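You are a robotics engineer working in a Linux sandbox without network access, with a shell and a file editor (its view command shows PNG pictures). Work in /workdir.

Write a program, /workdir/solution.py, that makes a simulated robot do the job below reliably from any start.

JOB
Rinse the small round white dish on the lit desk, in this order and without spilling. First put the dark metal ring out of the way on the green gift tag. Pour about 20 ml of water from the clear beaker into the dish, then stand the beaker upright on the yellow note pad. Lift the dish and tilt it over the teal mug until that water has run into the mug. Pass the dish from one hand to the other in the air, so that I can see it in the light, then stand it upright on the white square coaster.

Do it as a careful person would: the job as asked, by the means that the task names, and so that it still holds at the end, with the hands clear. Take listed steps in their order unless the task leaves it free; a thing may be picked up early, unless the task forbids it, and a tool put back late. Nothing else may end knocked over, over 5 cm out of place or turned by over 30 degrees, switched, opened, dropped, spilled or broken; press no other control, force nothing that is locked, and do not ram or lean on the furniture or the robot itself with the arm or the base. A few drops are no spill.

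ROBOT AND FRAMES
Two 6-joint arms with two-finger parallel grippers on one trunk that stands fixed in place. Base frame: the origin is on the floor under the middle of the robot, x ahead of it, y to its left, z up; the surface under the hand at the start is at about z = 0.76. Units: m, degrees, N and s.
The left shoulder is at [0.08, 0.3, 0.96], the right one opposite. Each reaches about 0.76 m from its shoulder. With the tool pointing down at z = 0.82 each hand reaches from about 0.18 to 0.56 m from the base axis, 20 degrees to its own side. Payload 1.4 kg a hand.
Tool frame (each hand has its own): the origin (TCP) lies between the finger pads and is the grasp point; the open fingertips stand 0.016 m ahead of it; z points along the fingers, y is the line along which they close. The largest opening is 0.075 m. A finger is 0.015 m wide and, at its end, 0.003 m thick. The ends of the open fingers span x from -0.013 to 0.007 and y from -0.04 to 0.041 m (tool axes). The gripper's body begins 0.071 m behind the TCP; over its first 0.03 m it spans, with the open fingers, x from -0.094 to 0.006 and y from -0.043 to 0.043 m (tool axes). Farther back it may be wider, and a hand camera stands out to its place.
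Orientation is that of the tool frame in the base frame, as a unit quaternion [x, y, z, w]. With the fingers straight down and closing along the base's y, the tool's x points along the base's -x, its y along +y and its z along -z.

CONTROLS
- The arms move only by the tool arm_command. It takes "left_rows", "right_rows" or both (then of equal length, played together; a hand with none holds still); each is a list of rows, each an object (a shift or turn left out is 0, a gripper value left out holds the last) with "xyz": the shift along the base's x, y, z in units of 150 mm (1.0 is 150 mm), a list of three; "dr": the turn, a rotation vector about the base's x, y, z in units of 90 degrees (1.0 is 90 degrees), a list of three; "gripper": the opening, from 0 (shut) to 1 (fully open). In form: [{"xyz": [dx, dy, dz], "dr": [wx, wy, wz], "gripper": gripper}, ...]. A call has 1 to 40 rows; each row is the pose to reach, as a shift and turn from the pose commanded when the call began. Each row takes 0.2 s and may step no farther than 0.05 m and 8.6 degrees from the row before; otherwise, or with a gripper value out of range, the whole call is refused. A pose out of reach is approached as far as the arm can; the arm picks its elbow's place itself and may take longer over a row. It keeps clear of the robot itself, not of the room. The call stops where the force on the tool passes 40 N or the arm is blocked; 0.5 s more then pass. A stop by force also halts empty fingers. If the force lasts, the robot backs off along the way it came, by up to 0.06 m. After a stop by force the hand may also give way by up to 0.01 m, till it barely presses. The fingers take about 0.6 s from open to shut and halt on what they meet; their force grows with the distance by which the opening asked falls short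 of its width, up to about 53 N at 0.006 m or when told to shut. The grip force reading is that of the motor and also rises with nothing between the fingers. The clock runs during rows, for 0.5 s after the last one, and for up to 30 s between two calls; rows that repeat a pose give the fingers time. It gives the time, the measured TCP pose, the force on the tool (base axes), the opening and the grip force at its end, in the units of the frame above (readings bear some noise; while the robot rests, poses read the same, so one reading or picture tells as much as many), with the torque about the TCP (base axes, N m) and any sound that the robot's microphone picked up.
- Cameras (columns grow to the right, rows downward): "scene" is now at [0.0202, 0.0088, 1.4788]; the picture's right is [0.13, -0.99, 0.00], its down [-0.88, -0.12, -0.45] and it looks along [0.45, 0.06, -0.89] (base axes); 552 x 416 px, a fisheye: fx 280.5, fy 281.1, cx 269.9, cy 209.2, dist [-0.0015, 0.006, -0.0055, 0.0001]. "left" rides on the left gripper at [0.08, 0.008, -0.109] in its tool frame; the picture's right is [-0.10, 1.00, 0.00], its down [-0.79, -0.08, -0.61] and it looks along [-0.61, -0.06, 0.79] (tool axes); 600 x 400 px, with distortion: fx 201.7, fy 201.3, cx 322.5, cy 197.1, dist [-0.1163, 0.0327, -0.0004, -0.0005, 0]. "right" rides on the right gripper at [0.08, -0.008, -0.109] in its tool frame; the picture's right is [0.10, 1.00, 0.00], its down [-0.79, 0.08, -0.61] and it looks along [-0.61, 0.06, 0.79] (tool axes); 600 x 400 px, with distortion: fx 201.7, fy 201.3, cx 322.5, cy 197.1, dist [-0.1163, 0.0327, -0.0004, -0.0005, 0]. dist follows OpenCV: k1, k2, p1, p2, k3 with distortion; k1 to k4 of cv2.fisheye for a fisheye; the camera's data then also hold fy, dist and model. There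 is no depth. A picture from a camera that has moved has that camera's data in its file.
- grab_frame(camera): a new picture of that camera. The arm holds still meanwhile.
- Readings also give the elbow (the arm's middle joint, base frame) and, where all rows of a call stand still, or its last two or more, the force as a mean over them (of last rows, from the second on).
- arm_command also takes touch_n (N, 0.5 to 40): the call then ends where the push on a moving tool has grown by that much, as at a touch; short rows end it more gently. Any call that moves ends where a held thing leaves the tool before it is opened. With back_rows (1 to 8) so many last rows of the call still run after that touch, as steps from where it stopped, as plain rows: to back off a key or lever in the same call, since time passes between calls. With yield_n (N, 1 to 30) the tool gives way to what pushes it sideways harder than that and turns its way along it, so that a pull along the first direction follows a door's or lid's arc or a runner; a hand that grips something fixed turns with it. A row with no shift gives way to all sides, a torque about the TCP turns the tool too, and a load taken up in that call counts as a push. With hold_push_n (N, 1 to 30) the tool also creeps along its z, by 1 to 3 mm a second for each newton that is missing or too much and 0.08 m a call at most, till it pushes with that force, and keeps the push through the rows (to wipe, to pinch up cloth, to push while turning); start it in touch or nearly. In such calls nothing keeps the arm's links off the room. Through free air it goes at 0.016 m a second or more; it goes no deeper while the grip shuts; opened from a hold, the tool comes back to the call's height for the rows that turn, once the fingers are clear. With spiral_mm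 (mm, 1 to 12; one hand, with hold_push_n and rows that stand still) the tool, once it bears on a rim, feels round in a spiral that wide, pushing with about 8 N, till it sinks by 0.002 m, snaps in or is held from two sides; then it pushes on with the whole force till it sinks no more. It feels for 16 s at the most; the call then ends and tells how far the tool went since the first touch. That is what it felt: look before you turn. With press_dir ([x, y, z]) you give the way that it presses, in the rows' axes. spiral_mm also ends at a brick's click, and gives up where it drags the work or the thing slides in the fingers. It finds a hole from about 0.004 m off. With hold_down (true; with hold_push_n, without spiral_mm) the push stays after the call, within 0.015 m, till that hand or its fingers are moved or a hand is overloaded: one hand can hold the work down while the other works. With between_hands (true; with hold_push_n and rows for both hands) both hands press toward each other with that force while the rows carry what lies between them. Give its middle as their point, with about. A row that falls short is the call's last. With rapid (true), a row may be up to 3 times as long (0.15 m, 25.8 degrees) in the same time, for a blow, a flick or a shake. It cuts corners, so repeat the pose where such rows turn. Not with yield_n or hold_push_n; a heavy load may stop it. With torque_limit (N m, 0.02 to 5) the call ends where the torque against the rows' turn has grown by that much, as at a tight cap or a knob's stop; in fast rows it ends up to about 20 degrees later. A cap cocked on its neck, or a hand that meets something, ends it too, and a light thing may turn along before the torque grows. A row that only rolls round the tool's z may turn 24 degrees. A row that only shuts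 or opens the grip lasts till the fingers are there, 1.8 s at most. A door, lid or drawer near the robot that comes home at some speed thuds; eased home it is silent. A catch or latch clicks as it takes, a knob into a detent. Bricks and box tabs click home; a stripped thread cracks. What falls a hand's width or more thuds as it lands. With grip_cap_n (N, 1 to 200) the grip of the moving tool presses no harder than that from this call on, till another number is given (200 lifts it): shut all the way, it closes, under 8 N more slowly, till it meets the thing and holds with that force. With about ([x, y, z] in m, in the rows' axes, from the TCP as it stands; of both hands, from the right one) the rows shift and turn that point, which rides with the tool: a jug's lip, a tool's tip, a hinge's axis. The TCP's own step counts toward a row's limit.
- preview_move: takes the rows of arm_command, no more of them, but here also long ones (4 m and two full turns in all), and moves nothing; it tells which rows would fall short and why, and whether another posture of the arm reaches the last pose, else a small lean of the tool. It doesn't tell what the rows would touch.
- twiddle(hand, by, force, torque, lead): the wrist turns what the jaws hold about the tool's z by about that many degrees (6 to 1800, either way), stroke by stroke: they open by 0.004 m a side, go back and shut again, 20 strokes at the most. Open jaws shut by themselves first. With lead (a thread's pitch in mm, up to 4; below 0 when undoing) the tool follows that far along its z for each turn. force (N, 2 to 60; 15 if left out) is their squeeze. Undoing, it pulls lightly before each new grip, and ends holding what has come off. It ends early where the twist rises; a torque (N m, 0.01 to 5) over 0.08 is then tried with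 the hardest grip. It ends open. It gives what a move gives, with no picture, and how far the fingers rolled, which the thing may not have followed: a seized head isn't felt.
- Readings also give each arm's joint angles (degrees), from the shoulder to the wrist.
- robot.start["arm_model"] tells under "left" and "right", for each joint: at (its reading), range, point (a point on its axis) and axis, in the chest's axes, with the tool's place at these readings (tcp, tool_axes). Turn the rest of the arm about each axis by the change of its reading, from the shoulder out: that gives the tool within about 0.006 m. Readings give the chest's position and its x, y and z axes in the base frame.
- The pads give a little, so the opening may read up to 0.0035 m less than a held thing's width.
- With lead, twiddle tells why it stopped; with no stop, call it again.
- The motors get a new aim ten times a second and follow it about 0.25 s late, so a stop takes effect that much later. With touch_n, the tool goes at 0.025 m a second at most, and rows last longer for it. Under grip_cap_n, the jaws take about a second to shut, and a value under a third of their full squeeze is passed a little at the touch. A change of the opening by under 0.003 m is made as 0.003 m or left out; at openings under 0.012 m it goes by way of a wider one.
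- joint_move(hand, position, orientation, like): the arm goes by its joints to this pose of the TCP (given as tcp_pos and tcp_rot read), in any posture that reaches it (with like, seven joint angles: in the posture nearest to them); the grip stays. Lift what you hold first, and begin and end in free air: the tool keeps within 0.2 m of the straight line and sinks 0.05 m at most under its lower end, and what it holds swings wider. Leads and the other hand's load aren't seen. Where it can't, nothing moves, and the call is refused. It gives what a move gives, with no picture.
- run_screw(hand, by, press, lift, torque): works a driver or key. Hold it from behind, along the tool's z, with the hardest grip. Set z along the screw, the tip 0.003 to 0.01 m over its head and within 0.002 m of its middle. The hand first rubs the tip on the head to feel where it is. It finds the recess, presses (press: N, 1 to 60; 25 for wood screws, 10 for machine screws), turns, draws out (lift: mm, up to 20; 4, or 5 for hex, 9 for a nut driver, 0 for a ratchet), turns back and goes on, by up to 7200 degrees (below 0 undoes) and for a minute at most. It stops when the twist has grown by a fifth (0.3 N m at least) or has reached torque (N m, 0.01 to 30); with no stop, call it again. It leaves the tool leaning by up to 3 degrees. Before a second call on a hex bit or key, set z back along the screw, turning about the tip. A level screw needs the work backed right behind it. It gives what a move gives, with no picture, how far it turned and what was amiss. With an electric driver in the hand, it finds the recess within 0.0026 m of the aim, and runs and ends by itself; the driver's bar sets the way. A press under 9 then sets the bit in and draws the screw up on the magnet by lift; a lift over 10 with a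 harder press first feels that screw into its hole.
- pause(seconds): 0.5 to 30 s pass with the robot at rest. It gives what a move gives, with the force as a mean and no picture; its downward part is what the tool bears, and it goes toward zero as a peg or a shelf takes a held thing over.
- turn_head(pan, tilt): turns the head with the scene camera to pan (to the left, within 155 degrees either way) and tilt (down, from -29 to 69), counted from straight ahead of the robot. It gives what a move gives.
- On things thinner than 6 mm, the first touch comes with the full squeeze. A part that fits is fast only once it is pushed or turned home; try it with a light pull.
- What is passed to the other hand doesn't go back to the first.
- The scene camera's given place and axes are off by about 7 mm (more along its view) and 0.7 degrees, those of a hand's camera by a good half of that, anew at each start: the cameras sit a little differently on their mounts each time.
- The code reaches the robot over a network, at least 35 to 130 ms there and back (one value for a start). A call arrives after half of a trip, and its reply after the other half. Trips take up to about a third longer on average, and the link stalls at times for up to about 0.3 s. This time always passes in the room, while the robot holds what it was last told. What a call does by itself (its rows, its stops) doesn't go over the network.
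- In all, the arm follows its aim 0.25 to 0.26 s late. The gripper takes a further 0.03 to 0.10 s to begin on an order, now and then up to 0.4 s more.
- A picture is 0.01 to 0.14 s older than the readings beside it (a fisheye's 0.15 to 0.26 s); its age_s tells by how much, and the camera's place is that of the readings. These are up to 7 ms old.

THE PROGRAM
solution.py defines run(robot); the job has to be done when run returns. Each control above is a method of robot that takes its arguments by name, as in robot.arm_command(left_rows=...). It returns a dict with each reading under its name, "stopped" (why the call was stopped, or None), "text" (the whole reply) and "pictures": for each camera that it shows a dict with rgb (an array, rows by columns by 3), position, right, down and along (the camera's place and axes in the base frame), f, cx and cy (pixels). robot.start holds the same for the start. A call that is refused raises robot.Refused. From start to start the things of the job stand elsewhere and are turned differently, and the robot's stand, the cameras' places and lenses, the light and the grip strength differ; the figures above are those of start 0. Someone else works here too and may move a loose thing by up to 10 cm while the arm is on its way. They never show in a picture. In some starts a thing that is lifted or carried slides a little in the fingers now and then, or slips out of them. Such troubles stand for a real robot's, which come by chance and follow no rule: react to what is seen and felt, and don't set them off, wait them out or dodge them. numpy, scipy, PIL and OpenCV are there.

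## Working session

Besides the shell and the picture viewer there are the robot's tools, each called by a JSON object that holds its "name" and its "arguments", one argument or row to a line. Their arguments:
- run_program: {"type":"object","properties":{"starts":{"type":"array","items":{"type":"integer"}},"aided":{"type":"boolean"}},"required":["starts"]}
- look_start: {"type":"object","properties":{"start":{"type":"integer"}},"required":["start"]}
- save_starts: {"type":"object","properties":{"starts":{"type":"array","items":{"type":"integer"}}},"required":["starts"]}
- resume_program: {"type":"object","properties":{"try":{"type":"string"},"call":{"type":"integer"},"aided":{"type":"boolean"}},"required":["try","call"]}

Start 0 reads:
clock: 0.0
left_tcp_pos: [0.3989, 0.3, 0.8849]
left_tcp_rot: [0.005, 1.0, 0.004, 0.004]
left_force: [0.7, -0.1, 0.3]
left_ft_torque: [0.0, 0.01, 0.01]
left_finger_gap: 0.0751
left_finger_force: 0.1
left_joint angles: [0.3, 26.7, 0.0, 93.2, 59.6, 90.5, -0.3]
left_elbow: [0.1989, 0.299, 1.1961]
right_tcp_pos: [0.3979, -0.3031, 0.8845]
right_tcp_rot: [-0.001, 1.0, -0.003, 0.002]
right_force: [-1.3, -1.0, 0.2]
right_ft_torque: [-0.04, -0.03, 0.01]
right_finger_gap: 0.0751
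right_finger_force: 0.0
right_joint angles: [-0.3, 26.8, 0.0, 93.2, 59.8, 90.4, -0.3]
right_elbow: [0.1991, -0.3008, 1.196]
chest position: [-0.0, 0.0, 0.9601]
chest axes: [[1.0, 0.0, 0.0], [0.0, 1.0, 0.0], [0.0, 0.0, 1.0]]
head pan, tilt: [7.6, 63.1]
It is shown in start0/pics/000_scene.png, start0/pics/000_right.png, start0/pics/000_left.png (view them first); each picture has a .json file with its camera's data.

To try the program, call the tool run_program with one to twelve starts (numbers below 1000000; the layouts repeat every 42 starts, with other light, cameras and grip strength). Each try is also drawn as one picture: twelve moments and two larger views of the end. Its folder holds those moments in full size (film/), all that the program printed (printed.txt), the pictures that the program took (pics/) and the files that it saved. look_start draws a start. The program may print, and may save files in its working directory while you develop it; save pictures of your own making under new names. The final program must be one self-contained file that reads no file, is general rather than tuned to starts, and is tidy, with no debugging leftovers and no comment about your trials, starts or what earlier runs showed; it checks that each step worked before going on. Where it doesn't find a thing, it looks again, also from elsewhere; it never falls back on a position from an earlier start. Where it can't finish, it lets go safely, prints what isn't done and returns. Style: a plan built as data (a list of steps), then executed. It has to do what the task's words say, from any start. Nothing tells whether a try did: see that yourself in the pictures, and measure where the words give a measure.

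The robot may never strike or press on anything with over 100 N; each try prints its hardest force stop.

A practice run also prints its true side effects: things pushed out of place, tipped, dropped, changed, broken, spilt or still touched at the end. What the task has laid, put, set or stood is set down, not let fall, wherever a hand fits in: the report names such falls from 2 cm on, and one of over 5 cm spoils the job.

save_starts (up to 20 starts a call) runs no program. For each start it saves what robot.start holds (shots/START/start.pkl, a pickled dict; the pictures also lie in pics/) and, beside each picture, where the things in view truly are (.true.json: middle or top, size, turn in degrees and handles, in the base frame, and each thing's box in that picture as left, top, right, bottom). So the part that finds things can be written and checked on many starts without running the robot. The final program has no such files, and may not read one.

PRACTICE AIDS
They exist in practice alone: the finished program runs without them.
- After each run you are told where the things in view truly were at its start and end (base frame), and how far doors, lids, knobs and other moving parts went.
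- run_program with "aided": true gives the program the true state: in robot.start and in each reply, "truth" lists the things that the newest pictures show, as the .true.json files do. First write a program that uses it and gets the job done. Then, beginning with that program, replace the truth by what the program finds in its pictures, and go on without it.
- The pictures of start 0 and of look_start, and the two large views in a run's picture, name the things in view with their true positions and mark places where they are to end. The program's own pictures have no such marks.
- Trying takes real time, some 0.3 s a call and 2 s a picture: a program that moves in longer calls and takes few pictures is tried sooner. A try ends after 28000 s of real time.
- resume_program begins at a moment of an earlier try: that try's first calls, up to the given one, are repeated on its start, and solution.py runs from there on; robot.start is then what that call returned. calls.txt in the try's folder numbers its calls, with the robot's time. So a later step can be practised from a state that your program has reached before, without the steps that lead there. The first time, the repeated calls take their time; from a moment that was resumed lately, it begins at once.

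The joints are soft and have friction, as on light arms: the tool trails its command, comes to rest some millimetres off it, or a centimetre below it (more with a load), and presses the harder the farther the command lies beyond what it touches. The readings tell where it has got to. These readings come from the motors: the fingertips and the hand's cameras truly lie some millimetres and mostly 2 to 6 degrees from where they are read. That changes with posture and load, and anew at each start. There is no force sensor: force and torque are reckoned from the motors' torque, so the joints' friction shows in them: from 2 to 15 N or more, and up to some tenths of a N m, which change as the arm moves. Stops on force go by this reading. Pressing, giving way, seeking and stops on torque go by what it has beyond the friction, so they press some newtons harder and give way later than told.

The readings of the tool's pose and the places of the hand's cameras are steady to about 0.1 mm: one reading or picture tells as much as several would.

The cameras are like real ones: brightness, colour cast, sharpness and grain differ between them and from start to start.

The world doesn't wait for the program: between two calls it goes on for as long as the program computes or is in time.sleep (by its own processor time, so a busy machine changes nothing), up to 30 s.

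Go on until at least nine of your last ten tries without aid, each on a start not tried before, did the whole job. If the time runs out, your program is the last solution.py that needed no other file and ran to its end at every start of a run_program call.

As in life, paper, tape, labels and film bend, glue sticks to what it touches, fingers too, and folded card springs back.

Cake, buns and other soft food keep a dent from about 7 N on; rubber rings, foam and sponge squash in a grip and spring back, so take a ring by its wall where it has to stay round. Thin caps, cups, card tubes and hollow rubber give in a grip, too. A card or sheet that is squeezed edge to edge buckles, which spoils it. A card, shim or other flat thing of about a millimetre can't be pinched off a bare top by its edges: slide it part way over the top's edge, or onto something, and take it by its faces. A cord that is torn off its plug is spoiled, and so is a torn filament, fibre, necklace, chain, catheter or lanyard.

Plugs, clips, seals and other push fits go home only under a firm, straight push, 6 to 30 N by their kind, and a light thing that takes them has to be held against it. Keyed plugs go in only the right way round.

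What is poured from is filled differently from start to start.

```bash
cd /workdir; ls -laR . | head -50; cat start0/pics/*.json; nproc; free -g; python3 -c "import cv2, numpy, scipy; print(cv2.__version__, numpy.__version__, scipy.__version__)"
```

```text
.:
total 16
drwxr-xr-x  4 agent agent 4096 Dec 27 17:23 .
drwxr-xr-x 22 root  root  4096 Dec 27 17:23 ..
drwxr-xr-x  2 agent agent 4096 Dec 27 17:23 pics
drwxr-xr-x  3 agent agent 4096 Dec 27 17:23 start0

./pics:
total 8
drwxr-xr-x 2 agent agent 4096 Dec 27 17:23 .
drwxr-xr-x 4 agent agent 4096 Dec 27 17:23 ..

./start0:
total 12
drwxr-xr-x 3 agent agent 4096 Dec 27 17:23 .
drwxr-xr-x 4 agent agent 4096 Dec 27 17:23 ..
drwxr-xr-x 2 agent agent 4096 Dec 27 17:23 pics

./start0/pics:
total 1084
drwxr-xr-x 2 agent agent   4096 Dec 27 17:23 .
drwxr-xr-x 3 agent agent   4096 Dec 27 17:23 ..
-rw-r--r-- 1 agent agent    274 Jan  1  1970 000_left.json
-rw-r--r-- 1 agent agent 394321 Jan  1  1970 000_left.png
-rw-r--r-- 1 agent agent    278 Jan  1  1970 000_right.json
-rw-r--r-- 1 agent agent 347411 Jan  1  1970 000_right.png
-rw-r--r-- 1 agent agent    274 Jan  1  1970 000_scene.json
-rw-r--r-- 1 agent agent 343664 Jan  1  1970 000_scene.png
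{"position": [0.318, 0.3087, 0.9937], "right": [0.108, 0.9941, 0.01], "down": [0.7814, -0.091, 0.6174], "along": [0.6147, -0.0589, -0.7866], "f": 201.7, "cx": 322.5, "cy": 197.1, "fy": 201.3, "dist": [-0.1163, 0.0327, -0.0004, -0.0005, 0], "model": "radial", "age_s": 0.075}{"position": [0.3171, -0.3102, 0.9931], "right": [-0.098, 0.9952, -0.0065], "down": [0.7856, 0.0814, 0.6133], "along": [0.6109, 0.055, -0.7898], "f": 201.7, "cx": 322.5, "cy": 197.1, "fy": 201.3, "dist": [-0.1163, 0.0327, -0.0004, -0.0005, 0], "model": "radial", "age_s": 0.096}{"position": [0.0202, 0.0088, 1.4788], "right": [0.1319, -0.9913, 0.0], "down": [-0.8838, -0.1176, -0.4528], "along": [0.4488, 0.0597, -0.8916], "f": 280.5, "cx": 269.9, "cy": 209.2, "fy": 281.1, "dist": [-0.0015, 0.006, -0.0055, 0.0001], "model": "fisheye", "age_s": 0.215}2
               total        used        free      shared  buff/cache   available
Mem:               3           0           3           0           0           3
Swap:              0           0           0
4.12.0 2.3.5 1.16.1
```

View /workdir/start0/pics/000_scene.png

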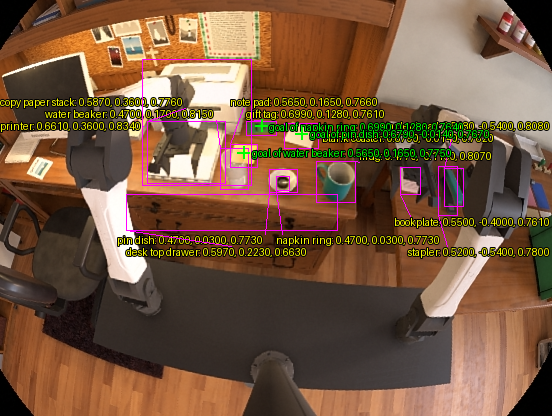

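View /workdir/start0/pics/000_right.png

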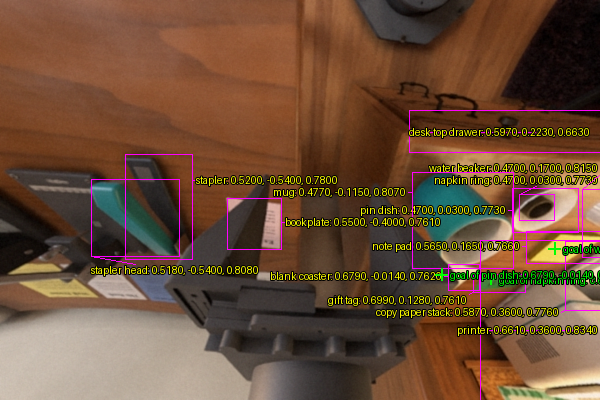

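View /workdir/start0/pics/000_left.png

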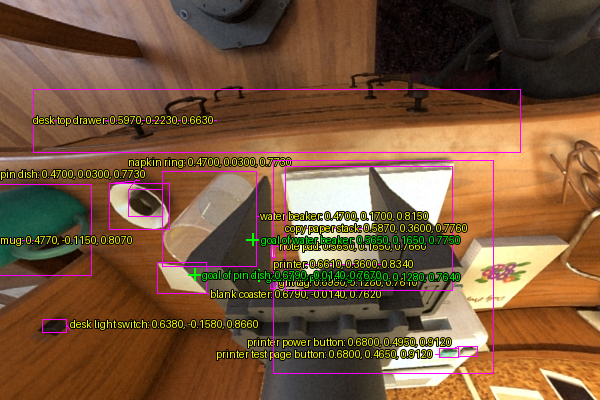

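{"name": "save_starts", "arguments": {
  "starts": [0,1,2,3,4,5,6,7,8,9,10,11,12,13,14,15,16,17,18,19]
}}

```text
shots/0: start.pkl, pics/000_scene.true.json, pics/000_right.true.json, pics/000_left.true.json
shots/1: start.pkl, pics/000_scene.true.json, pics/000_right.true.json, pics/000_left.true.json
shots/2: start.pkl, pics/000_scene.true.json, pics/000_right.true.json, pics/000_left.true.json
shots/3: start.pkl, pics/000_scene.true.json, pics/000_right.true.json, pics/000_left.true.json
shots/4: start.pkl, pics/000_scene.true.json, pics/000_right.true.json, pics/000_left.true.json
shots/5: start.pkl, pics/000_scene.true.json, pics/000_right.true.json, pics/000_left.true.json
shots/6: start.pkl, pics/000_scene.true.json, pics/000_right.true.json, pics/000_left.true.json
shots/7: start.pkl, pics/000_scene.true.json, pics/000_right.true.json, pics/000_left.true.json
shots/8: start.pkl, pics/000_scene.true.json, pics/000_right.true.json, pics/000_left.true.json
shots/9: start.pkl, pics/000_scene.true.json, pics/000_right.true.json, pics/000_left.true.json
shots/10: start.pkl, pics/000_scene.true.json, pics/000_right.true.json, pics/000_left.true.json
shots/11: start.pkl, pics/000_scene.true.json, pics/000_right.true.json, pics/000_left.true.json
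shots/12: start.pkl, pics/000_scene.true.json, pics/000_right.true.json, pics/000_left.true.json
shots/13: start.pkl, pics/000_scene.true.json, pics/000_right.true.json, pics/000_left.true.json
shots/14: start.pkl, pics/000_scene.true.json, pics/000_right.true.json, pics/000_left.true.json
shots/15: start.pkl, pics/000_scene.true.json, pics/000_right.true.json, pics/000_left.true.json
shots/16: start.pkl, pics/000_scene.true.json, pics/000_right.true.json, pics/000_left.true.json
shots/17: start.pkl, pics/000_scene.true.json, pics/000_right.true.json, pics/000_left.true.json
shots/18: start.pkl, pics/000_scene.true.json, pics/000_right.true.json, pics/000_left.true.json
shots/19: start.pkl, pics/000_scene.true.json, pics/000_right.true.json, pics/000_left.true.json
```

```bash
cd /workdir; ls -R shots/0; python3 - <<'E'
import pickle, json
s=pickle.load(open('shots/0/start.pkl','rb'))
for k,v in s.items():
    if k=='pictures':
        for c,p in v.items():
            print(c,{a:(b.shape if hasattr(b,'shape') and b.ndim>1 else b) for a,b in p.items()})
    else: print(k,':',v)
print(open('shots/0/pics/000_scene.true.json').read())
E
```

```text
shots/0:
pics
start.pkl

shots/0/pics:
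000_left.json
000_left.png
000_left.true.json
000_right.json
000_right.png
000_right.true.json
000_scene.json
000_scene.png
000_scene.true.json
stopped : None
text : clock: 0.0
left_tcp_pos: [0.3989, 0.3, 0.8849]
left_tcp_rot: [0.005, 1.0, 0.004, 0.004]
left_force: [0.7, -0.1, 0.3]
left_ft_torque: [0.0, 0.01, 0.01]
left_finger_gap: 0.0751
left_finger_force: 0.1
left_joint angles: [0.3, 26.7, 0.0, 93.2, 59.6, 90.5, -0.3]
left_elbow: [0.1989, 0.299, 1.1961]
right_tcp_pos: [0.3979, -0.3031, 0.8845]
right_tcp_rot: [-0.001, 1.0, -0.003, 0.002]
right_force: [-1.3, -1.0, 0.2]
right_ft_torque: [-0.04, -0.03, 0.01]
right_finger_gap: 0.0751
right_finger_force: 0.0
right_joint angles: [-0.3, 26.8, 0.0, 93.2, 59.8, 90.4, -0.3]
right_elbow: [0.1991, -0.3008, 1.196]
chest position: [-0.0, 0.0, 0.9601]
chest axes: [[1.0, 0.0, 0.0], [0.0, 1.0, 0.0], [0.0, 0.0, 1.0]]
head pan, tilt: [7.6, 63.1]
clock : 0.0
left_tcp_pos : [0.3989, 0.3, 0.8849]
left_tcp_rot : [0.005, 1.0, 0.004, 0.004]
left_force : [0.7, -0.1, 0.3]
left_ft_torque : [0.0, 0.01, 0.01]
left_finger_gap : 0.0751
left_finger_force : 0.1
left_joint angles : [0.3, 26.7, 0.0, 93.2, 59.6, 90.5, -0.3]
left_elbow : [0.1989, 0.299, 1.1961]
right_tcp_pos : [0.3979, -0.3031, 0.8845]
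right_tcp_rot : [-0.001, 1.0, -0.003, 0.002]
right_force : [-1.3, -1.0, 0.2]
right_ft_torque : [-0.04, -0.03, 0.01]
right_finger_gap : 0.0751
right_finger_force : 0.0
right_joint angles : [-0.3, 26.8, 0.0, 93.2, 59.8, 90.4, -0.3]
right_elbow : [0.1991, -0.3008, 1.196]
chest position : [-0.0, 0.0, 0.9601]
chest axes : [[1.0, 0.0, 0.0], [0.0, 1.0, 0.0], [0.0, 0.0, 1.0]]
head pan, tilt : [7.6, 63.1]
scene {'position': array([0.0202, 0.0088, 1.4788]), 'right': array([ 0.1319, -0.9913,  0.    ]), 'down': array([-0.8838, -0.1176, -0.4528]), 'along': array([ 0.4488,  0.0597, -0.8916]), 'f': 280.5, 'cx': 269.9, 'cy': 209.2, 'fy': 281.1, 'dist': array([-0.0015,  0.006 , -0.0055,  0.0001]), 'model': 'fisheye', 'age_s': 0.215, 'rgb': (416, 552, 3)}
right {'position': array([ 0.3171, -0.3102,  0.9931]), 'right': array([-0.098 ,  0.9952, -0.0065]), 'down': array([0.7856, 0.0814, 0.6133]), 'along': array([ 0.6109,  0.055 , -0.7898]), 'f': 201.7, 'cx': 322.5, 'cy': 197.1, 'fy': 201.3, 'dist': array([-0.1163,  0.0327, -0.0004, -0.0005,  0.    ]), 'model': 'radial', 'age_s': 0.096, 'rgb': (400, 600, 3)}
left {'position': array([0.318 , 0.3087, 0.9937]), 'right': array([0.108 , 0.9941, 0.01  ]), 'down': array([ 0.7814, -0.091 ,  0.6174]), 'along': array([ 0.6147, -0.0589, -0.7866]), 'f': 201.7, 'cx': 322.5, 'cy': 197.1, 'fy': 201.3, 'dist': array([-0.1163,  0.0327, -0.0004, -0.0005,  0.    ]), 'model': 'radial', 'age_s': 0.075, 'rgb': (400, 600, 3)}
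arm_model : {'left': {'at': [0.28, 26.69, 0.0, 93.23, 59.6, 90.47, -0.31], 'range': [[-148.0, 173.0], [-88.0, 118.0], [0.0, 0.0], [2.0, 175.0], [-88.0, 88.0], [2.0, 178.0], [-118.0, 118.0]], 'point': [[0.06, 0.3, -0.0409], [0.08, 0.2999, 0.0], [0.08, 0.2999, 0.0], [0.1986, 0.2993, 0.2359], [0.4408, 0.2981, 0.1657], [0.481, 0.2979, 0.092], [0.4418, 0.2984, 0.0564]], 'axis': [[0.0, 0.0, -1.0], [0.0049, 1.0, 0.0], [0.0, 0.0, 0.0], [0.0049, 1.0, 0.0], [0.0049, 1.0, 0.0], [1.0, -0.0049, 0.0084], [-0.0084, -0.0082, 0.9999]], 'slides': [False, False, False, False, False, False, False], 'tcp': [0.3989, 0.2999, -0.075], 'tool_axes': [[-0.9999, 0.0103, -0.0083], [0.0102, 0.9999, 0.0083], [0.0084, 0.0082, -0.9999]]}, 'right': {'at': [-0.28, 26.81, 0.0, 93.24, 59.78, 90.42, -0.35], 'range': [[-148.0, 173.0], [-88.0, 118.0], [0.0, 0.0], [2.0, 175.0], [-88.0, 88.0], [2.0, 178.0], [-118.0, 118.0]], 'point': [[0.06, -0.3, -0.0409], [0.08, -0.3001, 0.0], [0.08, -0.3001, 0.0], [0.1991, -0.3007, 0.2356], [0.4412, -0.3018, 0.1648], [0.4809, -0.3021, 0.091], [0.4415, -0.3021, 0.0555]], 'axis': [[0.0, 0.0, 1.0], [0.0049, 1.0, 0.0], [0.0, 0.0, 0.0], [0.0049, 1.0, 0.0], [0.0049, 1.0, 0.0], [-1.0, 0.0049, -0.0029], [0.0029, -0.0074, -1.0]], 'slides': [False, False, False, False, False, False, False], 'tcp': [0.3979, -0.3032, -0.0756], 'tool_axes': [[-1.0, -0.0011, -0.0029], [-0.0011, 1.0, -0.0074], [0.0029, -0.0074, -1.0]]}}
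{"time_s": 0.0, "things": [{"name": "napkin ring", "centre": [0.47, 0.03, 0.773], "size": [0.036, 0.034, 0.018], "yaw": -90.0, "tilt": 0, "foot_top_z": [0.764, 0.782], "box": [276, 176, 289, 190]}, {"name": "gift tag", "centre": [0.699, 0.128, 0.761], "size": [0.055, 0.1, 0.001], "yaw": -168.0, "tilt": 0, "foot_top_z": [0.76, 0.761], "box": [246, 121, 276, 135]}, {"name": "water beaker", "centre": [0.47, 0.17, 0.815], "size": [0.072, 0.068, 0.11], "yaw": -90.0, "tilt": 0, "foot_top_z": [0.76, 0.87], "box": [220, 148, 248, 189]}, {"name": "pin dish", "centre": [0.47, 0.03, 0.773], "size": [0.084, 0.084, 0.027], "yaw": -90.0, "tilt": 0, "foot_top_z": [0.76, 0.787], "box": [269, 169, 297, 192]}, {"name": "note pad", "centre": [0.565, 0.165, 0.766], "size": [0.076, 0.076, 0.012], "yaw": -90.0, "tilt": 0, "foot_top_z": [0.76, 0.772], "box": [230, 144, 257, 167]}, {"name": "mug", "centre": [0.477, -0.115, 0.807], "size": [0.116, 0.078, 0.095], "yaw": 60.0, "tilt": 0, "foot_top_z": [0.76, 0.855], "handles": [[0.504, -0.068, 0.815]], "box": [316, 161, 355, 202]}, {"name": "blank coaster", "centre": [0.679, -0.014, 0.762], "size": [0.095, 0.095, 0.004], "yaw": 77.0, "tilt": 0, "foot_top_z": [0.76, 0.764], "box": [284, 123, 318, 148]}, {"name": "bookplate", "centre": [0.55, -0.4, 0.761], "size": [0.08, 0.1, 0.001], "yaw": -94.0, "tilt": 0, "foot_top_z": [0.76, 0.761], "box": [400, 167, 420, 194]}, {"name": "copy paper stack", "centre": [0.587, 0.36, 0.776], "size": [0.216, 0.279, 0.009], "yaw": -90.0, "tilt": 0, "foot_top_z": [0.772, 0.781], "box": [147, 121, 225, 183]}, {"name": "stapler head", "centre": [0.518, -0.54, 0.808], "handles": [[0.466, -0.54, 0.834]], "moves": "turns", "axis": [0.0, -1.0, 0.0], "pivot": [0.59, -0.54, 0.79], "now": -0.0, "shut_open": [0.0, 12.0], "box":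 [444, 168, 463, 206]}, {"name": "desk light switch", "centre": [0.638, -0.158, 0.866], "handles": [[0.638, -0.157, 0.866]], "moves": "slides", "axis": [-1.0, 0.0, 0.0], "now": 0.012, "shut_open": [0.0, 0.012]}, {"name": "stapler", "centre": [0.52, -0.54, 0.78], "size": [0.042, 0.17, 0.04], "yaw": -90.0, "tilt": 0, "foot_top_z": [0.76, 0.8], "box": [438, 166, 457, 215]}, {"name": "desk top drawer", "centre": [0.597, 0.223, 0.663], "handles": [[0.37, 0.452, 0.68], [0.37, -0.004, 0.68]], "moves": "slides", "axis": [-1.0, 0.0, 0.0], "now": 0.0, "shut_open": [0.0, 0.368], "box": [126, 194, 337, 230]}, {"name": "printer test page button", "centre": [0.68, 0.465, 0.912], "handles": [[0.68, 0.465, 0.914]], "moves": "slides", "axis": [0.0, 0.0, -1.0], "now": -0.0, "shut_open": [0.0, 0.002]}, {"name": "printer power button", "centre": [0.68, 0.495, 0.912], "handles": [[0.68, 0.495, 0.914]], "moves": "slides", "axis": [0.0, 0.0, -1.0], "now": -0.0, "shut_open": [0.0, 0.002]}, {"name": "printer", "centre": [0.661, 0.36, 0.834], "size": [0.33, 0.438, 0.148], "yaw": -90.0, "tilt": 0, "foot_top_z": [0.76, 0.908], "box": [142, 59, 251, 185]}]}
```

{"name": "save_starts", "arguments": {
  "starts": [20,21,22,23,24,25,26,27,28,29]
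}}

```text
shots/20: start.pkl, pics/000_scene.true.json, pics/000_right.true.json, pics/000_left.true.json
shots/21: start.pkl, pics/000_scene.true.json, pics/000_right.true.json, pics/000_left.true.json
shots/22: start.pkl, pics/000_scene.true.json, pics/000_right.true.json, pics/000_left.true.json
shots/23: start.pkl, pics/000_scene.true.json, pics/000_right.true.json, pics/000_left.true.json
shots/24: start.pkl, pics/000_scene.true.json, pics/000_right.true.json, pics/000_left.true.json
shots/25: start.pkl, pics/000_scene.true.json, pics/000_right.true.json, pics/000_left.true.json
shots/26: start.pkl, pics/000_scene.true.json, pics/000_right.true.json, pics/000_left.true.json
shots/27: start.pkl, pics/000_scene.true.json, pics/000_right.true.json, pics/000_left.true.json
shots/28: start.pkl, pics/000_scene.true.json, pics/000_right.true.json, pics/000_left.true.json
shots/29: start.pkl, pics/000_scene.true.json, pics/000_right.true.json, pics/000_left.true.json
```

```bash
cd /workdir; python3 - <<'E'
import pickle, json
names=['napkin ring','pin dish','water beaker','mug','note pad','gift tag','blank coaster','printer','desk light switch']
for i in range(30):
    s=pickle.load(open(f'shots/{i}/start.pkl','rb'))
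    T={}
    for c in ['scene','left','right']:
        for t in json.load(open(f'shots/{i}/pics/000_{c}.true.json'))['things']: T[t['name']]=t
    print(i, s['head pan, tilt'], s['left_tcp_pos'], s['right_tcp_pos'], s['chest position'], s['pictures']['scene']['position'])
    for n in names:
        if n in T: print('    ',n,T[n]['centre'],T[n].get('size'),T[n].get('yaw'),T[n].get('handles',''))
        else: print('    ',n,'NOT SEEN')
    print('   others',[n for n in T if n not in names])
    if i>=7: break
E
```

```text
0 [7.6, 63.1] [0.3989, 0.3, 0.8849] [0.3979, -0.3031, 0.8845] [-0.0, 0.0, 0.9601] [0.0202 0.0088 1.4788]
     napkin ring [0.47, 0.03, 0.773] [0.036, 0.034, 0.018] -90.0 
     pin dish [0.47, 0.03, 0.773] [0.084, 0.084, 0.027] -90.0 
     water beaker [0.47, 0.17, 0.815] [0.072, 0.068, 0.11] -90.0 
     mug [0.477, -0.115, 0.807] [0.116, 0.078, 0.095] 60.0 [[0.504, -0.068, 0.815]]
     note pad [0.565, 0.165, 0.766] [0.076, 0.076, 0.012] -90.0 
     gift tag [0.699, 0.128, 0.761] [0.055, 0.1, 0.001] -168.0 
     blank coaster [0.679, -0.014, 0.762] [0.095, 0.095, 0.004] 77.0 
     printer [0.661, 0.36, 0.834] [0.33, 0.438, 0.148] -90.0 
     desk light switch [0.638, -0.158, 0.866] None None [[0.638, -0.157, 0.866]]
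   others ['bookplate', 'copy paper stack', 'stapler head', 'stapler', 'desk top drawer', 'printer test page button', 'printer power button']
1 [-27.6, 52.7] [0.3989, 0.3026, 0.8851] [0.3982, -0.3, 0.8843] [0.0001, -0.0001, 0.9602] [ 0.0244 -0.0368  1.4921]
     napkin ring [0.47, 0.03, 0.773] [0.036, 0.034, 0.018] -90.0 
     pin dish [0.47, 0.03, 0.773] [0.084, 0.084, 0.027] -90.0 
     water beaker [0.453, 0.132, 0.815] [0.072, 0.068, 0.11] -99.0 
     mug [0.453, -0.1, 0.807] [0.116, 0.078, 0.095] 33.0 [[0.498, -0.071, 0.815]]
     note pad [0.599, 0.085, 0.766] [0.076, 0.076, 0.012] -180.0 
     gift tag [0.681, 0.033, 0.761] [0.055, 0.1, 0.001] -21.0 
     blank coaster [0.59, -0.01, 0.762] [0.095, 0.095, 0.004] -90.0 
     printer [0.661, 0.36, 0.834] [0.33, 0.438, 0.148] -90.0 
     desk light switch [0.638, -0.158, 0.866] None None [[0.638, -0.157, 0.866]]
   others ['bookplate', 'copy paper stack', 'stapler head', 'stapler', 'desk top drawer', 'printer test page button', 'printer power button']
2 [-0.6, 68.8] [0.3964, 0.3028, 0.8851] [0.3936, -0.2996, 0.8841] [0.0003, 0.0001, 0.96] [ 1.2800e-02 -6.0000e-04  1.4726e+00]
     napkin ring [0.47, 0.03, 0.773] [0.036, 0.034, 0.018] -90.0 
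     pin dish [0.47, 0.03, 0.773] [0.084, 0.084, 0.027] -90.0 
     water beaker [0.47, 0.17, 0.815] [0.072, 0.068, 0.11] -90.0 
     mug [0.52, -0.139, 0.807] [0.116, 0.078, 0.095] 113.0 [[0.499, -0.089, 0.815]]
     note pad [0.565, 0.165, 0.766] [0.076, 0.076, 0.012] -90.0 
     gift tag [0.575, 0.047, 0.761] [0.055, 0.1, 0.001] -19.0 
     blank coaster [0.681, -0.097, 0.762] [0.095, 0.095, 0.004] 6.0 
     printer [0.661, 0.36, 0.834] [0.33, 0.438, 0.148] -90.0 
     desk light switch [0.638, -0.158, 0.866] None None [[0.638, -0.157, 0.866]]
   others ['bookplate', 'copy paper stack', 'stapler head', 'stapler', 'desk top drawer', 'printer test page button', 'printer power button']
3 [16.7, 68.8] [0.3988, 0.298, 0.8853] [0.3964, -0.2995, 0.8844] [-0.0, 0.0, 0.9601] [0.0103 0.017  1.4726]
     napkin ring [0.42, -0.02, 0.773] [0.036, 0.034, 0.018] -90.0 
     pin dish [0.42, -0.02, 0.773] [0.084, 0.084, 0.027] -90.0 
     water beaker [0.42, 0.12, 0.815] [0.072, 0.068, 0.11] -90.0 
     mug [0.401, -0.215, 0.807] [0.116, 0.078, 0.095] -176.0 [[0.348, -0.219, 0.815]]
     note pad [0.515, 0.085, 0.766] [0.076, 0.076, 0.012] 83.0 
     gift tag [0.548, -0.009, 0.761] [0.055, 0.1, 0.001] -70.0 
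     blank coaster [0.655, -0.022, 0.762] [0.095, 0.095, 0.004] -179.0 
     printer [0.611, 0.31, 0.834] [0.33, 0.438, 0.148] -90.0 
     desk light switch [0.588, -0.208, 0.866] None None [[0.588, -0.207, 0.866]]
   others ['copy paper stack', 'bookplate', 'printer test page button', 'printer power button', 'desk top drawer', 'stapler head', 'stapler']
4 [-21.8, 50.2] [0.3991, 0.3028, 0.8852] [0.398, -0.3023, 0.8844] [0.0001, -0.0, 0.9601] [ 0.0302 -0.0304  1.4956]
     napkin ring [0.47, 0.03, 0.773] [0.036, 0.034, 0.018] -90.0 
     pin dish [0.47, 0.03, 0.773] [0.084, 0.084, 0.027] -90.0 
     water beaker [0.47, 0.17, 0.815] [0.072, 0.068, 0.11] -90.0 
     mug [0.456, -0.156, 0.807] [0.116, 0.078, 0.095] -85.0 [[0.46, -0.209, 0.815]]
     note pad [0.588, 0.129, 0.766] [0.076, 0.076, 0.012] 81.0 
     gift tag [0.687, 0.092, 0.761] [0.055, 0.1, 0.001] 17.0 
     blank coaster [0.665, -0.042, 0.762] [0.095, 0.095, 0.004] -171.0 
     printer [0.661, 0.36, 0.834] [0.33, 0.438, 0.148] -90.0 
     desk light switch [0.638, -0.158, 0.866] None None [[0.638, -0.157, 0.866]]
   others ['bookplate', 'copy paper stack', 'stapler head', 'stapler', 'desk top drawer', 'printer test page button', 'printer power button']
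5 [21.1, 47.8] [0.4002, 0.301, 0.8864] [0.3974, -0.3024, 0.8846] [-0.0001, 0.0001, 0.9599] [0.0328 0.0305 1.4992]
     napkin ring [0.42, 0.03, 0.773] [0.036, 0.034, 0.018] -90.0 
     pin dish [0.42, 0.03, 0.773] [0.084, 0.084, 0.027] -90.0 
     water beaker [0.42, 0.134, 0.815] [0.072, 0.068, 0.11] -99.0 
     mug [0.481, -0.133, 0.807] [0.116, 0.078, 0.095] 132.0 [[0.445, -0.093, 0.815]]
     note pad [0.535, 0.081, 0.766] [0.076, 0.076, 0.012] 1.0 
     gift tag [0.638, 0.092, 0.761] [0.055, 0.1, 0.001] -115.0 
     blank coaster [0.612, -0.062, 0.762] [0.095, 0.095, 0.004] -179.0 
     printer [0.611, 0.36, 0.834] [0.33, 0.438, 0.148] -90.0 
     desk light switch [0.588, -0.158, 0.866] None None [[0.588, -0.157, 0.866]]
   others ['copy paper stack', 'bookplate', 'stapler head', 'stapler', 'desk top drawer', 'printer test page button', 'printer power button']
6 [6.8, 36.8] [0.3942, 0.301, 0.8892] [0.3969, -0.2968, 0.8837] [0.0002, -0.0001, 0.96] [0.047  0.0112 1.5163]
     napkin ring [0.47, -0.07, 0.773] [0.036, 0.034, 0.018] -90.0 
     pin dish [0.47, -0.07, 0.773] [0.084, 0.084, 0.027] -90.0 
     water beaker [0.47, 0.07, 0.815] [0.072, 0.068, 0.11] -90.0 
     mug [0.519, -0.262, 0.807] [0.116, 0.078, 0.095] 166.0 [[0.467, -0.249, 0.815]]
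     note pad [0.565, 0.065, 0.766] [0.076, 0.076, 0.012] -90.0 
     gift tag [0.681, -0.003, 0.761] [0.055, 0.1, 0.001] 167.0 
     blank coaster [0.673, -0.135, 0.762] [0.095, 0.095, 0.004] 130.0 
     printer [0.661, 0.26, 0.834] [0.33, 0.438, 0.148] -90.0 
     desk light switch [0.638, -0.258, 0.866] None None [[0.638, -0.257, 0.866]]
   others ['copy paper stack', 'bookplate', 'folded glasses', 'computer power button', 'desk top drawer', 'stapler head', 'stapler']
7 [-15.7, 58.8] [0.3933, 0.3029, 0.889] [0.398, -0.3016, 0.8844] [-0.0002, 0.0004, 0.9601] [ 0.0236 -0.0196  1.484 ]
     napkin ring [0.42, 0.03, 0.773] [0.036, 0.034, 0.018] -90.0 
     pin dish [0.42, 0.03, 0.773] [0.084, 0.084, 0.027] -90.0 
     water beaker [0.42, 0.17, 0.815] [0.072, 0.068, 0.11] -90.0 
     mug [0.447, -0.12, 0.807] [0.116, 0.078, 0.095] 90.0 [[0.447, -0.066, 0.815]]
     note pad [0.546, 0.097, 0.766] [0.076, 0.076, 0.012] 92.0 
     gift tag [0.66, 0.087, 0.761] [0.055, 0.1, 0.001] -87.0 
     blank coaster [0.615, -0.105, 0.762] [0.095, 0.095, 0.004] 13.0 
     printer [0.611, 0.36, 0.834] [0.33, 0.438, 0.148] -90.0 
     desk light switch [0.588, -0.158, 0.866] None None [[0.588, -0.157, 0.866]]
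   others ['bookplate', 'copy paper stack', 'stapler head', 'stapler', 'desk top drawer', 'printer test page button', 'printer power button']
```

```bash
cd /workdir; mkdir -p v; python3 - <<'E'
import pickle, numpy as np, cv2
ims=[]
for i in range(12):
    s=pickle.load(open(f'shots/{i}/start.pkl','rb'))
    im=s['pictures']['scene']['rgb'][:,:,::-1].copy()
    cv2.putText(im,str(i),(10,400),0,1,(0,255,255),2)
    ims.append(im)
M=np.vstack([np.hstack(ims[r*3:r*3+3]) for r in range(4)])
cv2.imwrite('v/m.png',M)
s=pickle.load(open(f'shots/0/start.pkl','rb'))
im=s['pictures']['scene']['rgb'][:,:,::-1]
cv2.imwrite('v/s0.png',cv2.resize(im[40:240,130:400],None,fx=5,fy=5,interpolation=cv2.INTER_CUBIC))
E
```

```text
(no output)
```

View /workdir/v/m.png

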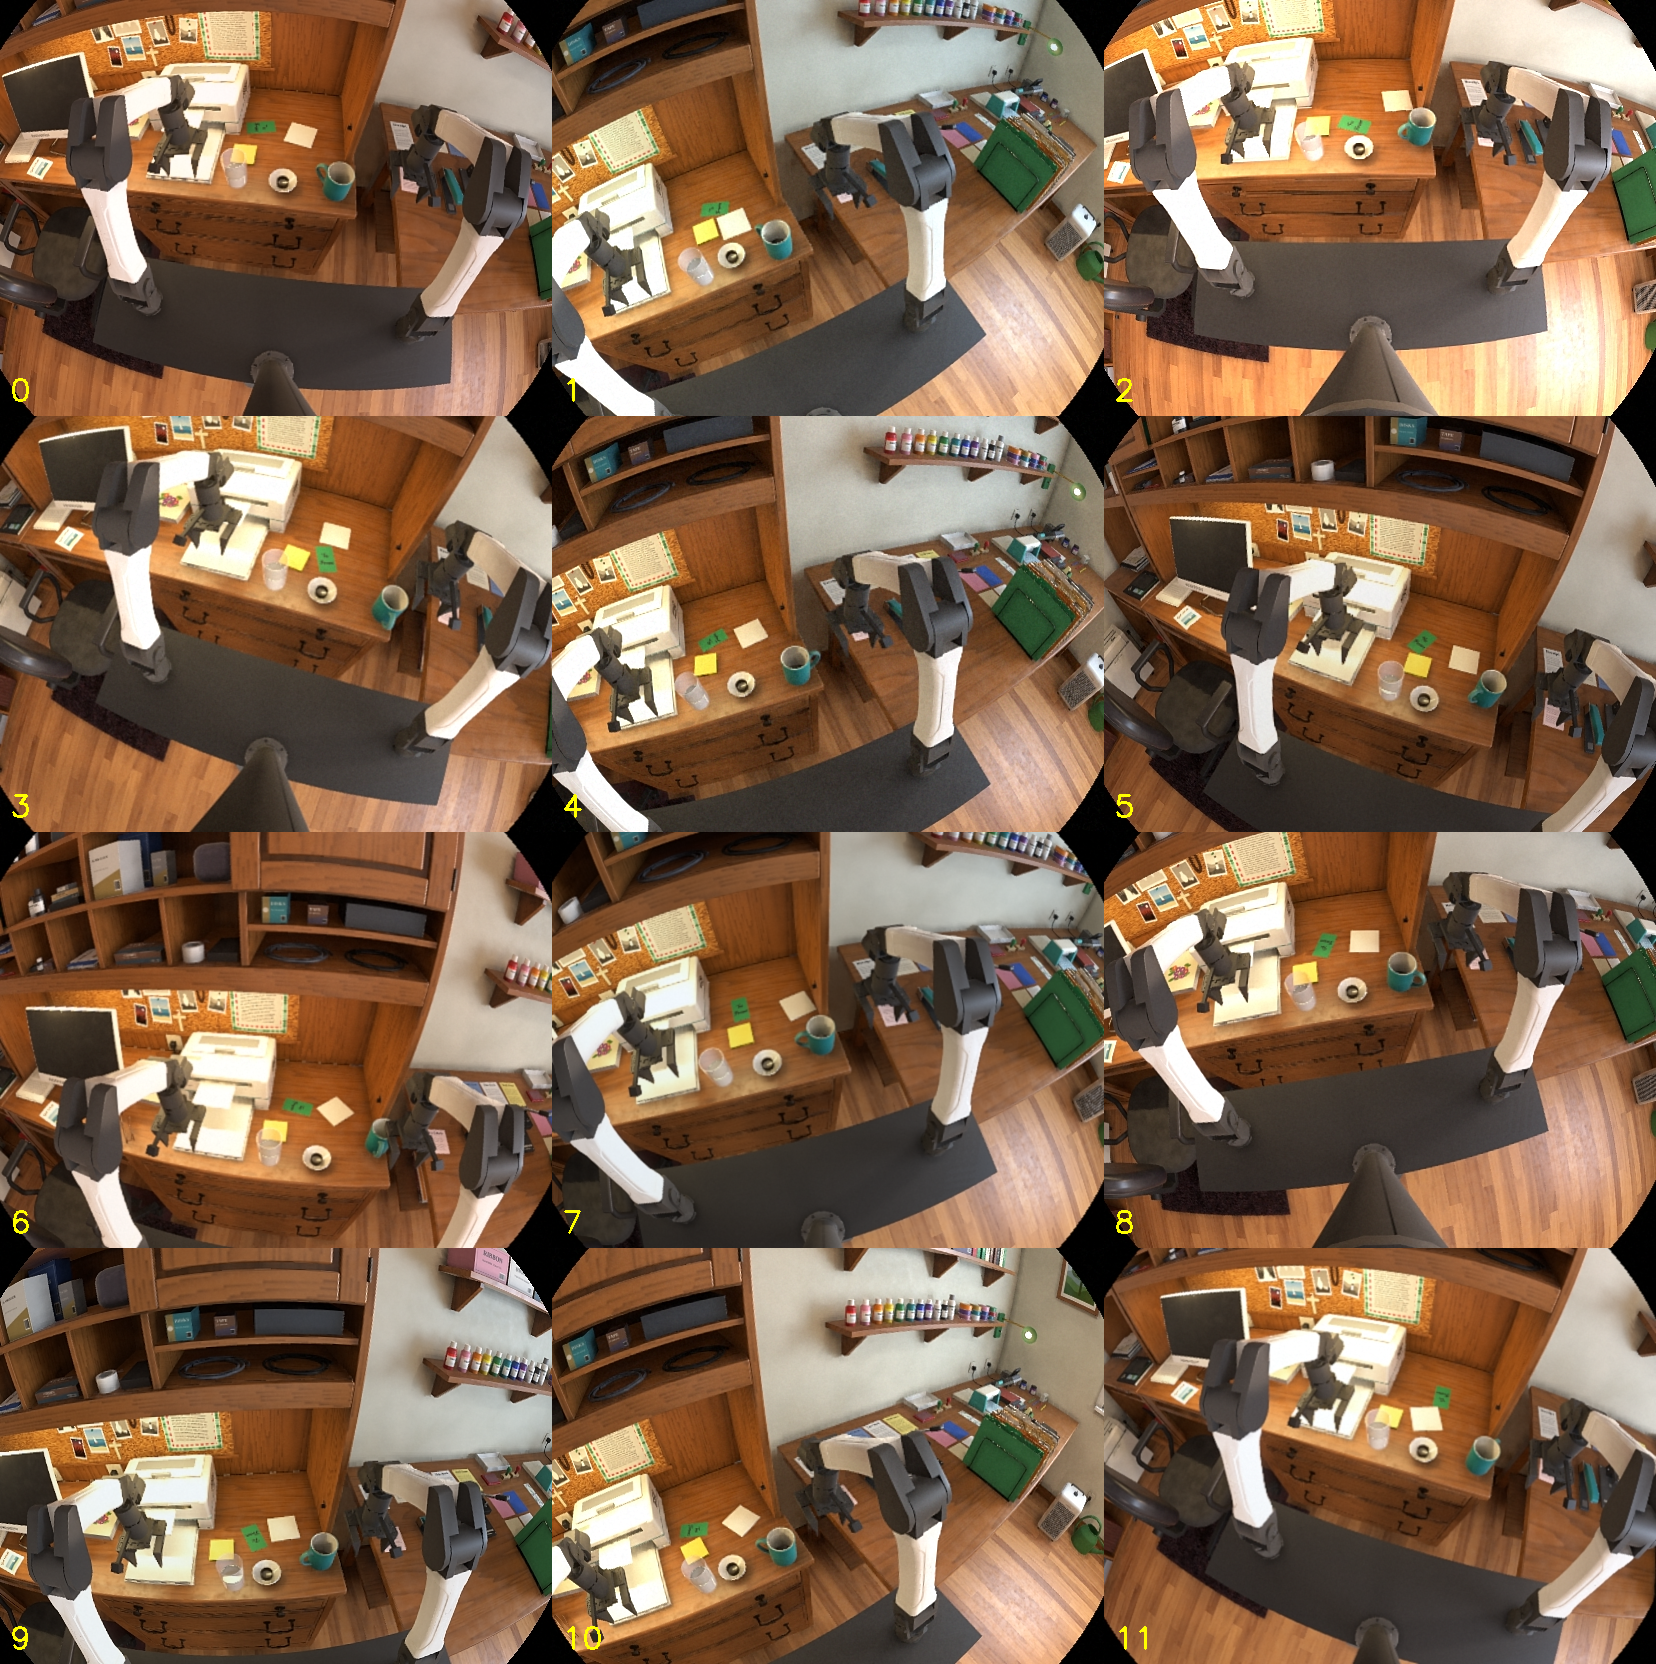

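View /workdir/v/s0.png

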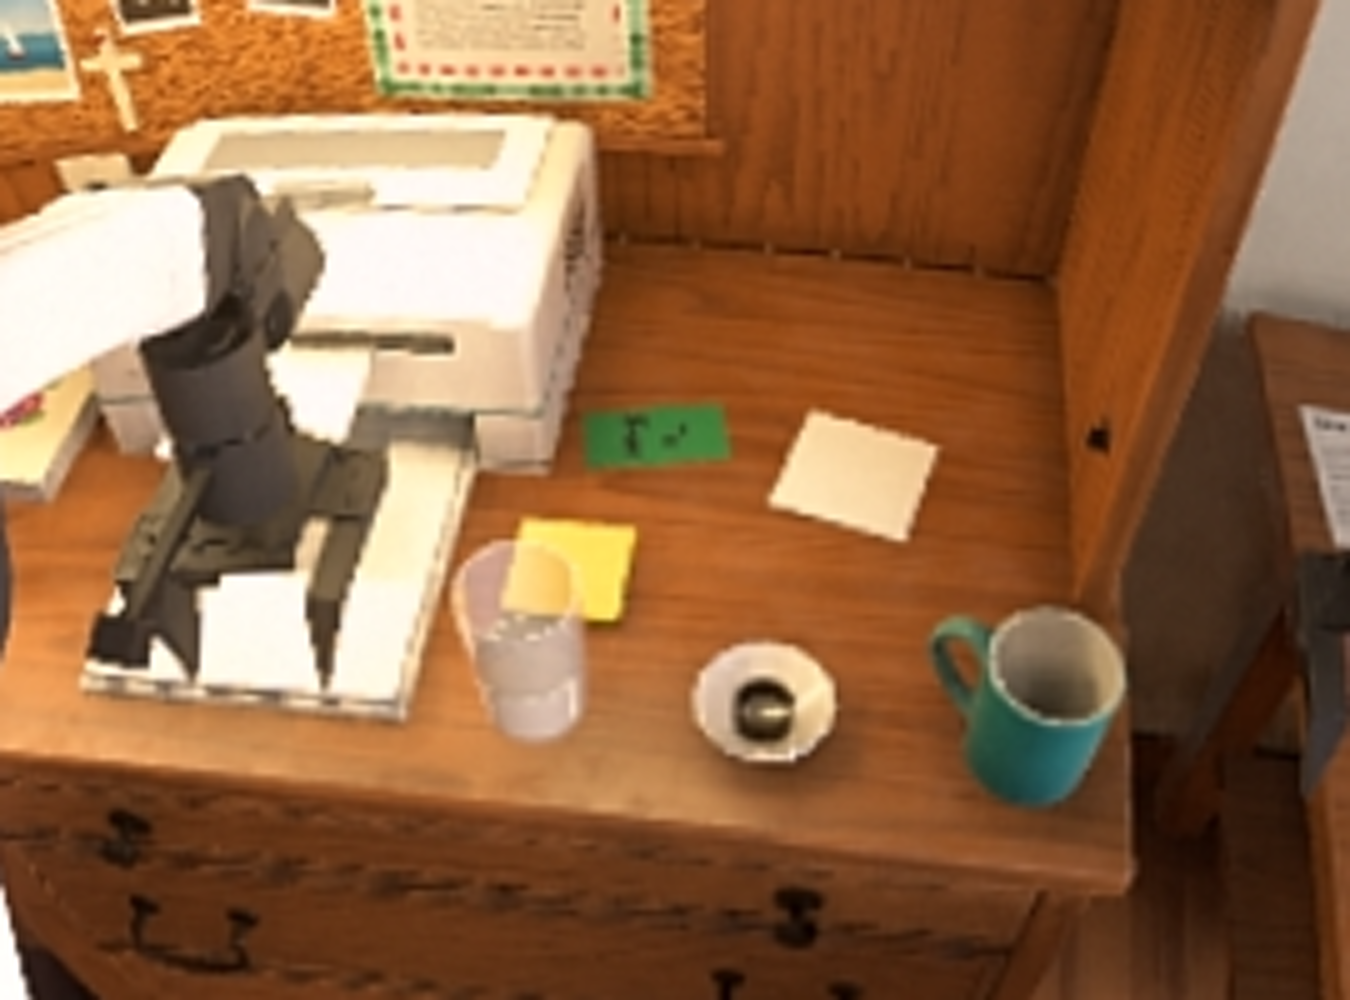

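```bash
cd /workdir; cat > lay.py <<'E'
import pickle, json, numpy as np
def truth(i):
    T={}
    for c in ['scene','left','right']:
        for t in json.load(open(f'/workdir/shots/{i}/pics/000_{c}.true.json'))['things']: T[t['name']]=t
    return T
def start(i): return pickle.load(open(f'/workdir/shots/{i}/start.pkl','rb'))
if __name__=='__main__':
  names=['printer','napkin ring','pin dish','water beaker','mug','note pad','gift tag','blank coaster']
  print(names)
  for i in range(30):
    T=truth(i)
    print('%2d'%i,' | '.join('%.3f %+.3f %+4d'%(T[n]['centre'][0],T[n]['centre'][1],T[n]['yaw']) if n in T else '---' for n in names))
  print({n:set(tuple(truth(i)[n]['size']) for i in range(30) if n in truth(i)) for n in names})
E
python3 lay.py
```

```text
['printer', 'napkin ring', 'pin dish', 'water beaker', 'mug', 'note pad', 'gift tag', 'blank coaster']
 0 0.661 +0.360  -90 | 0.470 +0.030  -90 | 0.470 +0.030  -90 | 0.470 +0.170  -90 | 0.477 -0.115  +60 | 0.565 +0.165  -90 | 0.699 +0.128 -168 | 0.679 -0.014  +77
 1 0.661 +0.360  -90 | 0.470 +0.030  -90 | 0.470 +0.030  -90 | 0.453 +0.132  -99 | 0.453 -0.100  +33 | 0.599 +0.085 -180 | 0.681 +0.033  -21 | 0.590 -0.010  -90
 2 0.661 +0.360  -90 | 0.470 +0.030  -90 | 0.470 +0.030  -90 | 0.470 +0.170  -90 | 0.520 -0.139 +113 | 0.565 +0.165  -90 | 0.575 +0.047  -19 | 0.681 -0.097   +6
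 3 0.611 +0.310  -90 | 0.420 -0.020  -90 | 0.420 -0.020  -90 | 0.420 +0.120  -90 | 0.401 -0.215 -176 | 0.515 +0.085  +83 | 0.548 -0.009  -70 | 0.655 -0.022 -179
 4 0.661 +0.360  -90 | 0.470 +0.030  -90 | 0.470 +0.030  -90 | 0.470 +0.170  -90 | 0.456 -0.156  -85 | 0.588 +0.129  +81 | 0.687 +0.092  +17 | 0.665 -0.042 -171
 5 0.611 +0.360  -90 | 0.420 +0.030  -90 | 0.420 +0.030  -90 | 0.420 +0.134  -99 | 0.481 -0.133 +132 | 0.535 +0.081   +1 | 0.638 +0.092 -115 | 0.612 -0.062 -179
 6 0.661 +0.260  -90 | 0.470 -0.070  -90 | 0.470 -0.070  -90 | 0.470 +0.070  -90 | 0.519 -0.262 +166 | 0.565 +0.065  -90 | 0.681 -0.003 +167 | 0.673 -0.135 +130
 7 0.611 +0.360  -90 | 0.420 +0.030  -90 | 0.420 +0.030  -90 | 0.420 +0.170  -90 | 0.447 -0.120  +90 | 0.546 +0.097  +92 | 0.660 +0.087  -87 | 0.615 -0.105  +13
 8 0.611 +0.310  -90 | 0.420 -0.020  -90 | 0.420 -0.020  -90 | 0.420 +0.120  -90 | 0.427 -0.179 -130 | 0.515 +0.115  -90 | 0.624 +0.044  +66 | 0.614 -0.087 -101
 9 0.611 +0.310  -90 | 0.420 -0.020  -90 | 0.420 -0.020  -90 | 0.405 +0.078   +5 | 0.451 -0.170 +109 | 0.515 +0.115  -90 | 0.563 +0.012 +110 | 0.592 -0.087   +5
10 0.661 +0.310  -90 | 0.470 -0.020  -90 | 0.470 -0.020  -90 | 0.466 +0.072  -94 | 0.456 -0.161  +57 | 0.588 +0.073  -83 | 0.676 +0.054 +160 | 0.635 -0.109  -63
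11 0.661 +0.360  -90 | 0.470 +0.030  -90 | 0.470 +0.030  -90 | 0.470 +0.170  -90 | 0.501 -0.151  -35 | 0.565 +0.165  -90 | 0.715 +0.015  +93 | 0.601 +0.049 +111
12 0.611 +0.260  -90 | 0.420 -0.070  -90 | 0.420 -0.070  -90 | 0.381 +0.029   +1 | 0.399 -0.246  +79 | 0.515 +0.065  -90 | 0.651 -0.004 -114 | 0.583 -0.166 -133
13 0.611 +0.360  -90 | 0.420 +0.030  -90 | 0.420 +0.030  -90 | 0.420 +0.170  -90 | 0.473 -0.153 +177 | 0.515 +0.165  -90 | 0.673 +0.070  -71 | 0.624 -0.059 +179
14 0.661 +0.260  -90 | 0.470 -0.070  -90 | 0.470 -0.070  -90 | 0.445 +0.032  +29 | 0.454 -0.201  +67 | 0.587 +0.022  -64 | 0.698 +0.000   -5 | 0.708 -0.116 -116
15 --- | 0.470 -0.020  -90 | 0.470 -0.020  -90 | 0.459 +0.070   +1 | 0.426 -0.162  -76 | 0.565 +0.115  -90 | 0.695 -0.048 -166 | 0.599 -0.073  -80
16 0.611 +0.360  -90 | 0.420 +0.030  -90 | 0.420 +0.030  -90 | 0.398 +0.130  -14 | 0.400 -0.087  -23 | 0.515 +0.165  -90 | 0.540 +0.085  -90 | 0.580 -0.086  -18
17 0.661 +0.260  -90 | 0.470 -0.070  -90 | 0.470 -0.070  -90 | 0.470 +0.070  -90 | 0.478 -0.254   +9 | 0.565 +0.065  -90 | 0.605 -0.063  +16 | 0.622 -0.193  -20
18 0.661 +0.310  -90 | 0.470 -0.020  -90 | 0.470 -0.020  -90 | 0.427 +0.083   -7 | 0.496 -0.204  +88 | 0.565 +0.115  -90 | 0.699 -0.029  -20 | 0.623 -0.142 -177
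19 --- | 0.470 -0.020  -90 | 0.470 -0.020  -90 | 0.436 +0.085 +101 | 0.447 -0.177 +128 | 0.565 +0.115  -90 | 0.593 -0.014  +99 | 0.711 +0.002  -66
20 0.661 +0.360  -90 | 0.470 +0.030  -90 | 0.470 +0.030  -90 | 0.470 +0.170  -90 | 0.495 -0.088  +84 | 0.565 +0.165  -90 | 0.640 +0.027  +14 | 0.613 -0.106   +5
21 0.661 +0.360  -90 | 0.470 +0.030  -90 | 0.470 +0.030  -90 | 0.470 +0.170  -90 | 0.495 -0.131 -100 | 0.565 +0.165  -90 | 0.590 +0.085  -90 | 0.630 -0.007  +75
22 --- | 0.470 -0.020  -90 | 0.470 -0.020  -90 | 0.470 +0.120  -90 | 0.476 -0.152 +127 | 0.708 +0.085 -170 | 0.583 +0.051  -31 | 0.622 -0.066  -82
23 0.611 +0.360  -90 | 0.420 +0.030  -90 | 0.420 +0.030  -90 | 0.369 +0.132  -89 | 0.402 -0.151 +140 | 0.533 +0.121 -123 | 0.644 +0.113  +42 | 0.667 -0.041 +126
24 0.611 +0.310  -90 | 0.420 -0.020  -90 | 0.420 -0.020  -90 | 0.398 +0.071   +1 | 0.388 -0.189  +61 | 0.541 +0.019  -71 | 0.645 +0.076 -174 | 0.630 -0.143  -46
25 0.611 +0.360  -90 | 0.420 +0.030  -90 | 0.420 +0.030  -90 | 0.397 +0.131   +9 | 0.479 -0.110  -10 | 0.517 +0.110  +98 | 0.663 +0.099  -13 | 0.629 -0.019 +155
26 --- | 0.470 -0.020  -90 | 0.470 -0.020  -90 | 0.463 +0.088  -18 | 0.510 -0.180   +6 | 0.565 +0.115  -90 | 0.648 +0.031   +5 | 0.672 -0.096 +113
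27 0.611 +0.310  -90 | 0.420 -0.020  -90 | 0.420 -0.020  -90 | 0.409 +0.076   -8 | 0.515 -0.155 -146 | 0.532 +0.088  +81 | 0.545 -0.009 +120 | 0.657 -0.031 +174
28 0.611 +0.310  -90 | 0.420 -0.020  -90 | 0.420 -0.020  -90 | 0.420 +0.120  -90 | 0.482 -0.165 +144 | 0.515 +0.115  -90 | 0.635 +0.076  +44 | 0.610 -0.090  -96
29 --- | 0.520 -0.020  -90 | 0.520 -0.020  -90 | 0.520 +0.120  -90 | 0.560 -0.195  +50 | 0.615 +0.115  -90 | 0.645 +0.004 +160 | 0.738 -0.076 -180
{'printer': {(0.33, 0.438, 0.148)}, 'napkin ring': {(0.036, 0.034, 0.018)}, 'pin dish': {(0.084, 0.084, 0.027)}, 'water beaker': {(0.072, 0.068, 0.11)}, 'mug': {(0.116, 0.078, 0.095)}, 'note pad': {(0.076, 0.076, 0.012)}, 'gift tag': {(0.055, 0.1, 0.001)}, 'blank coaster': {(0.095, 0.095, 0.004)}}
```

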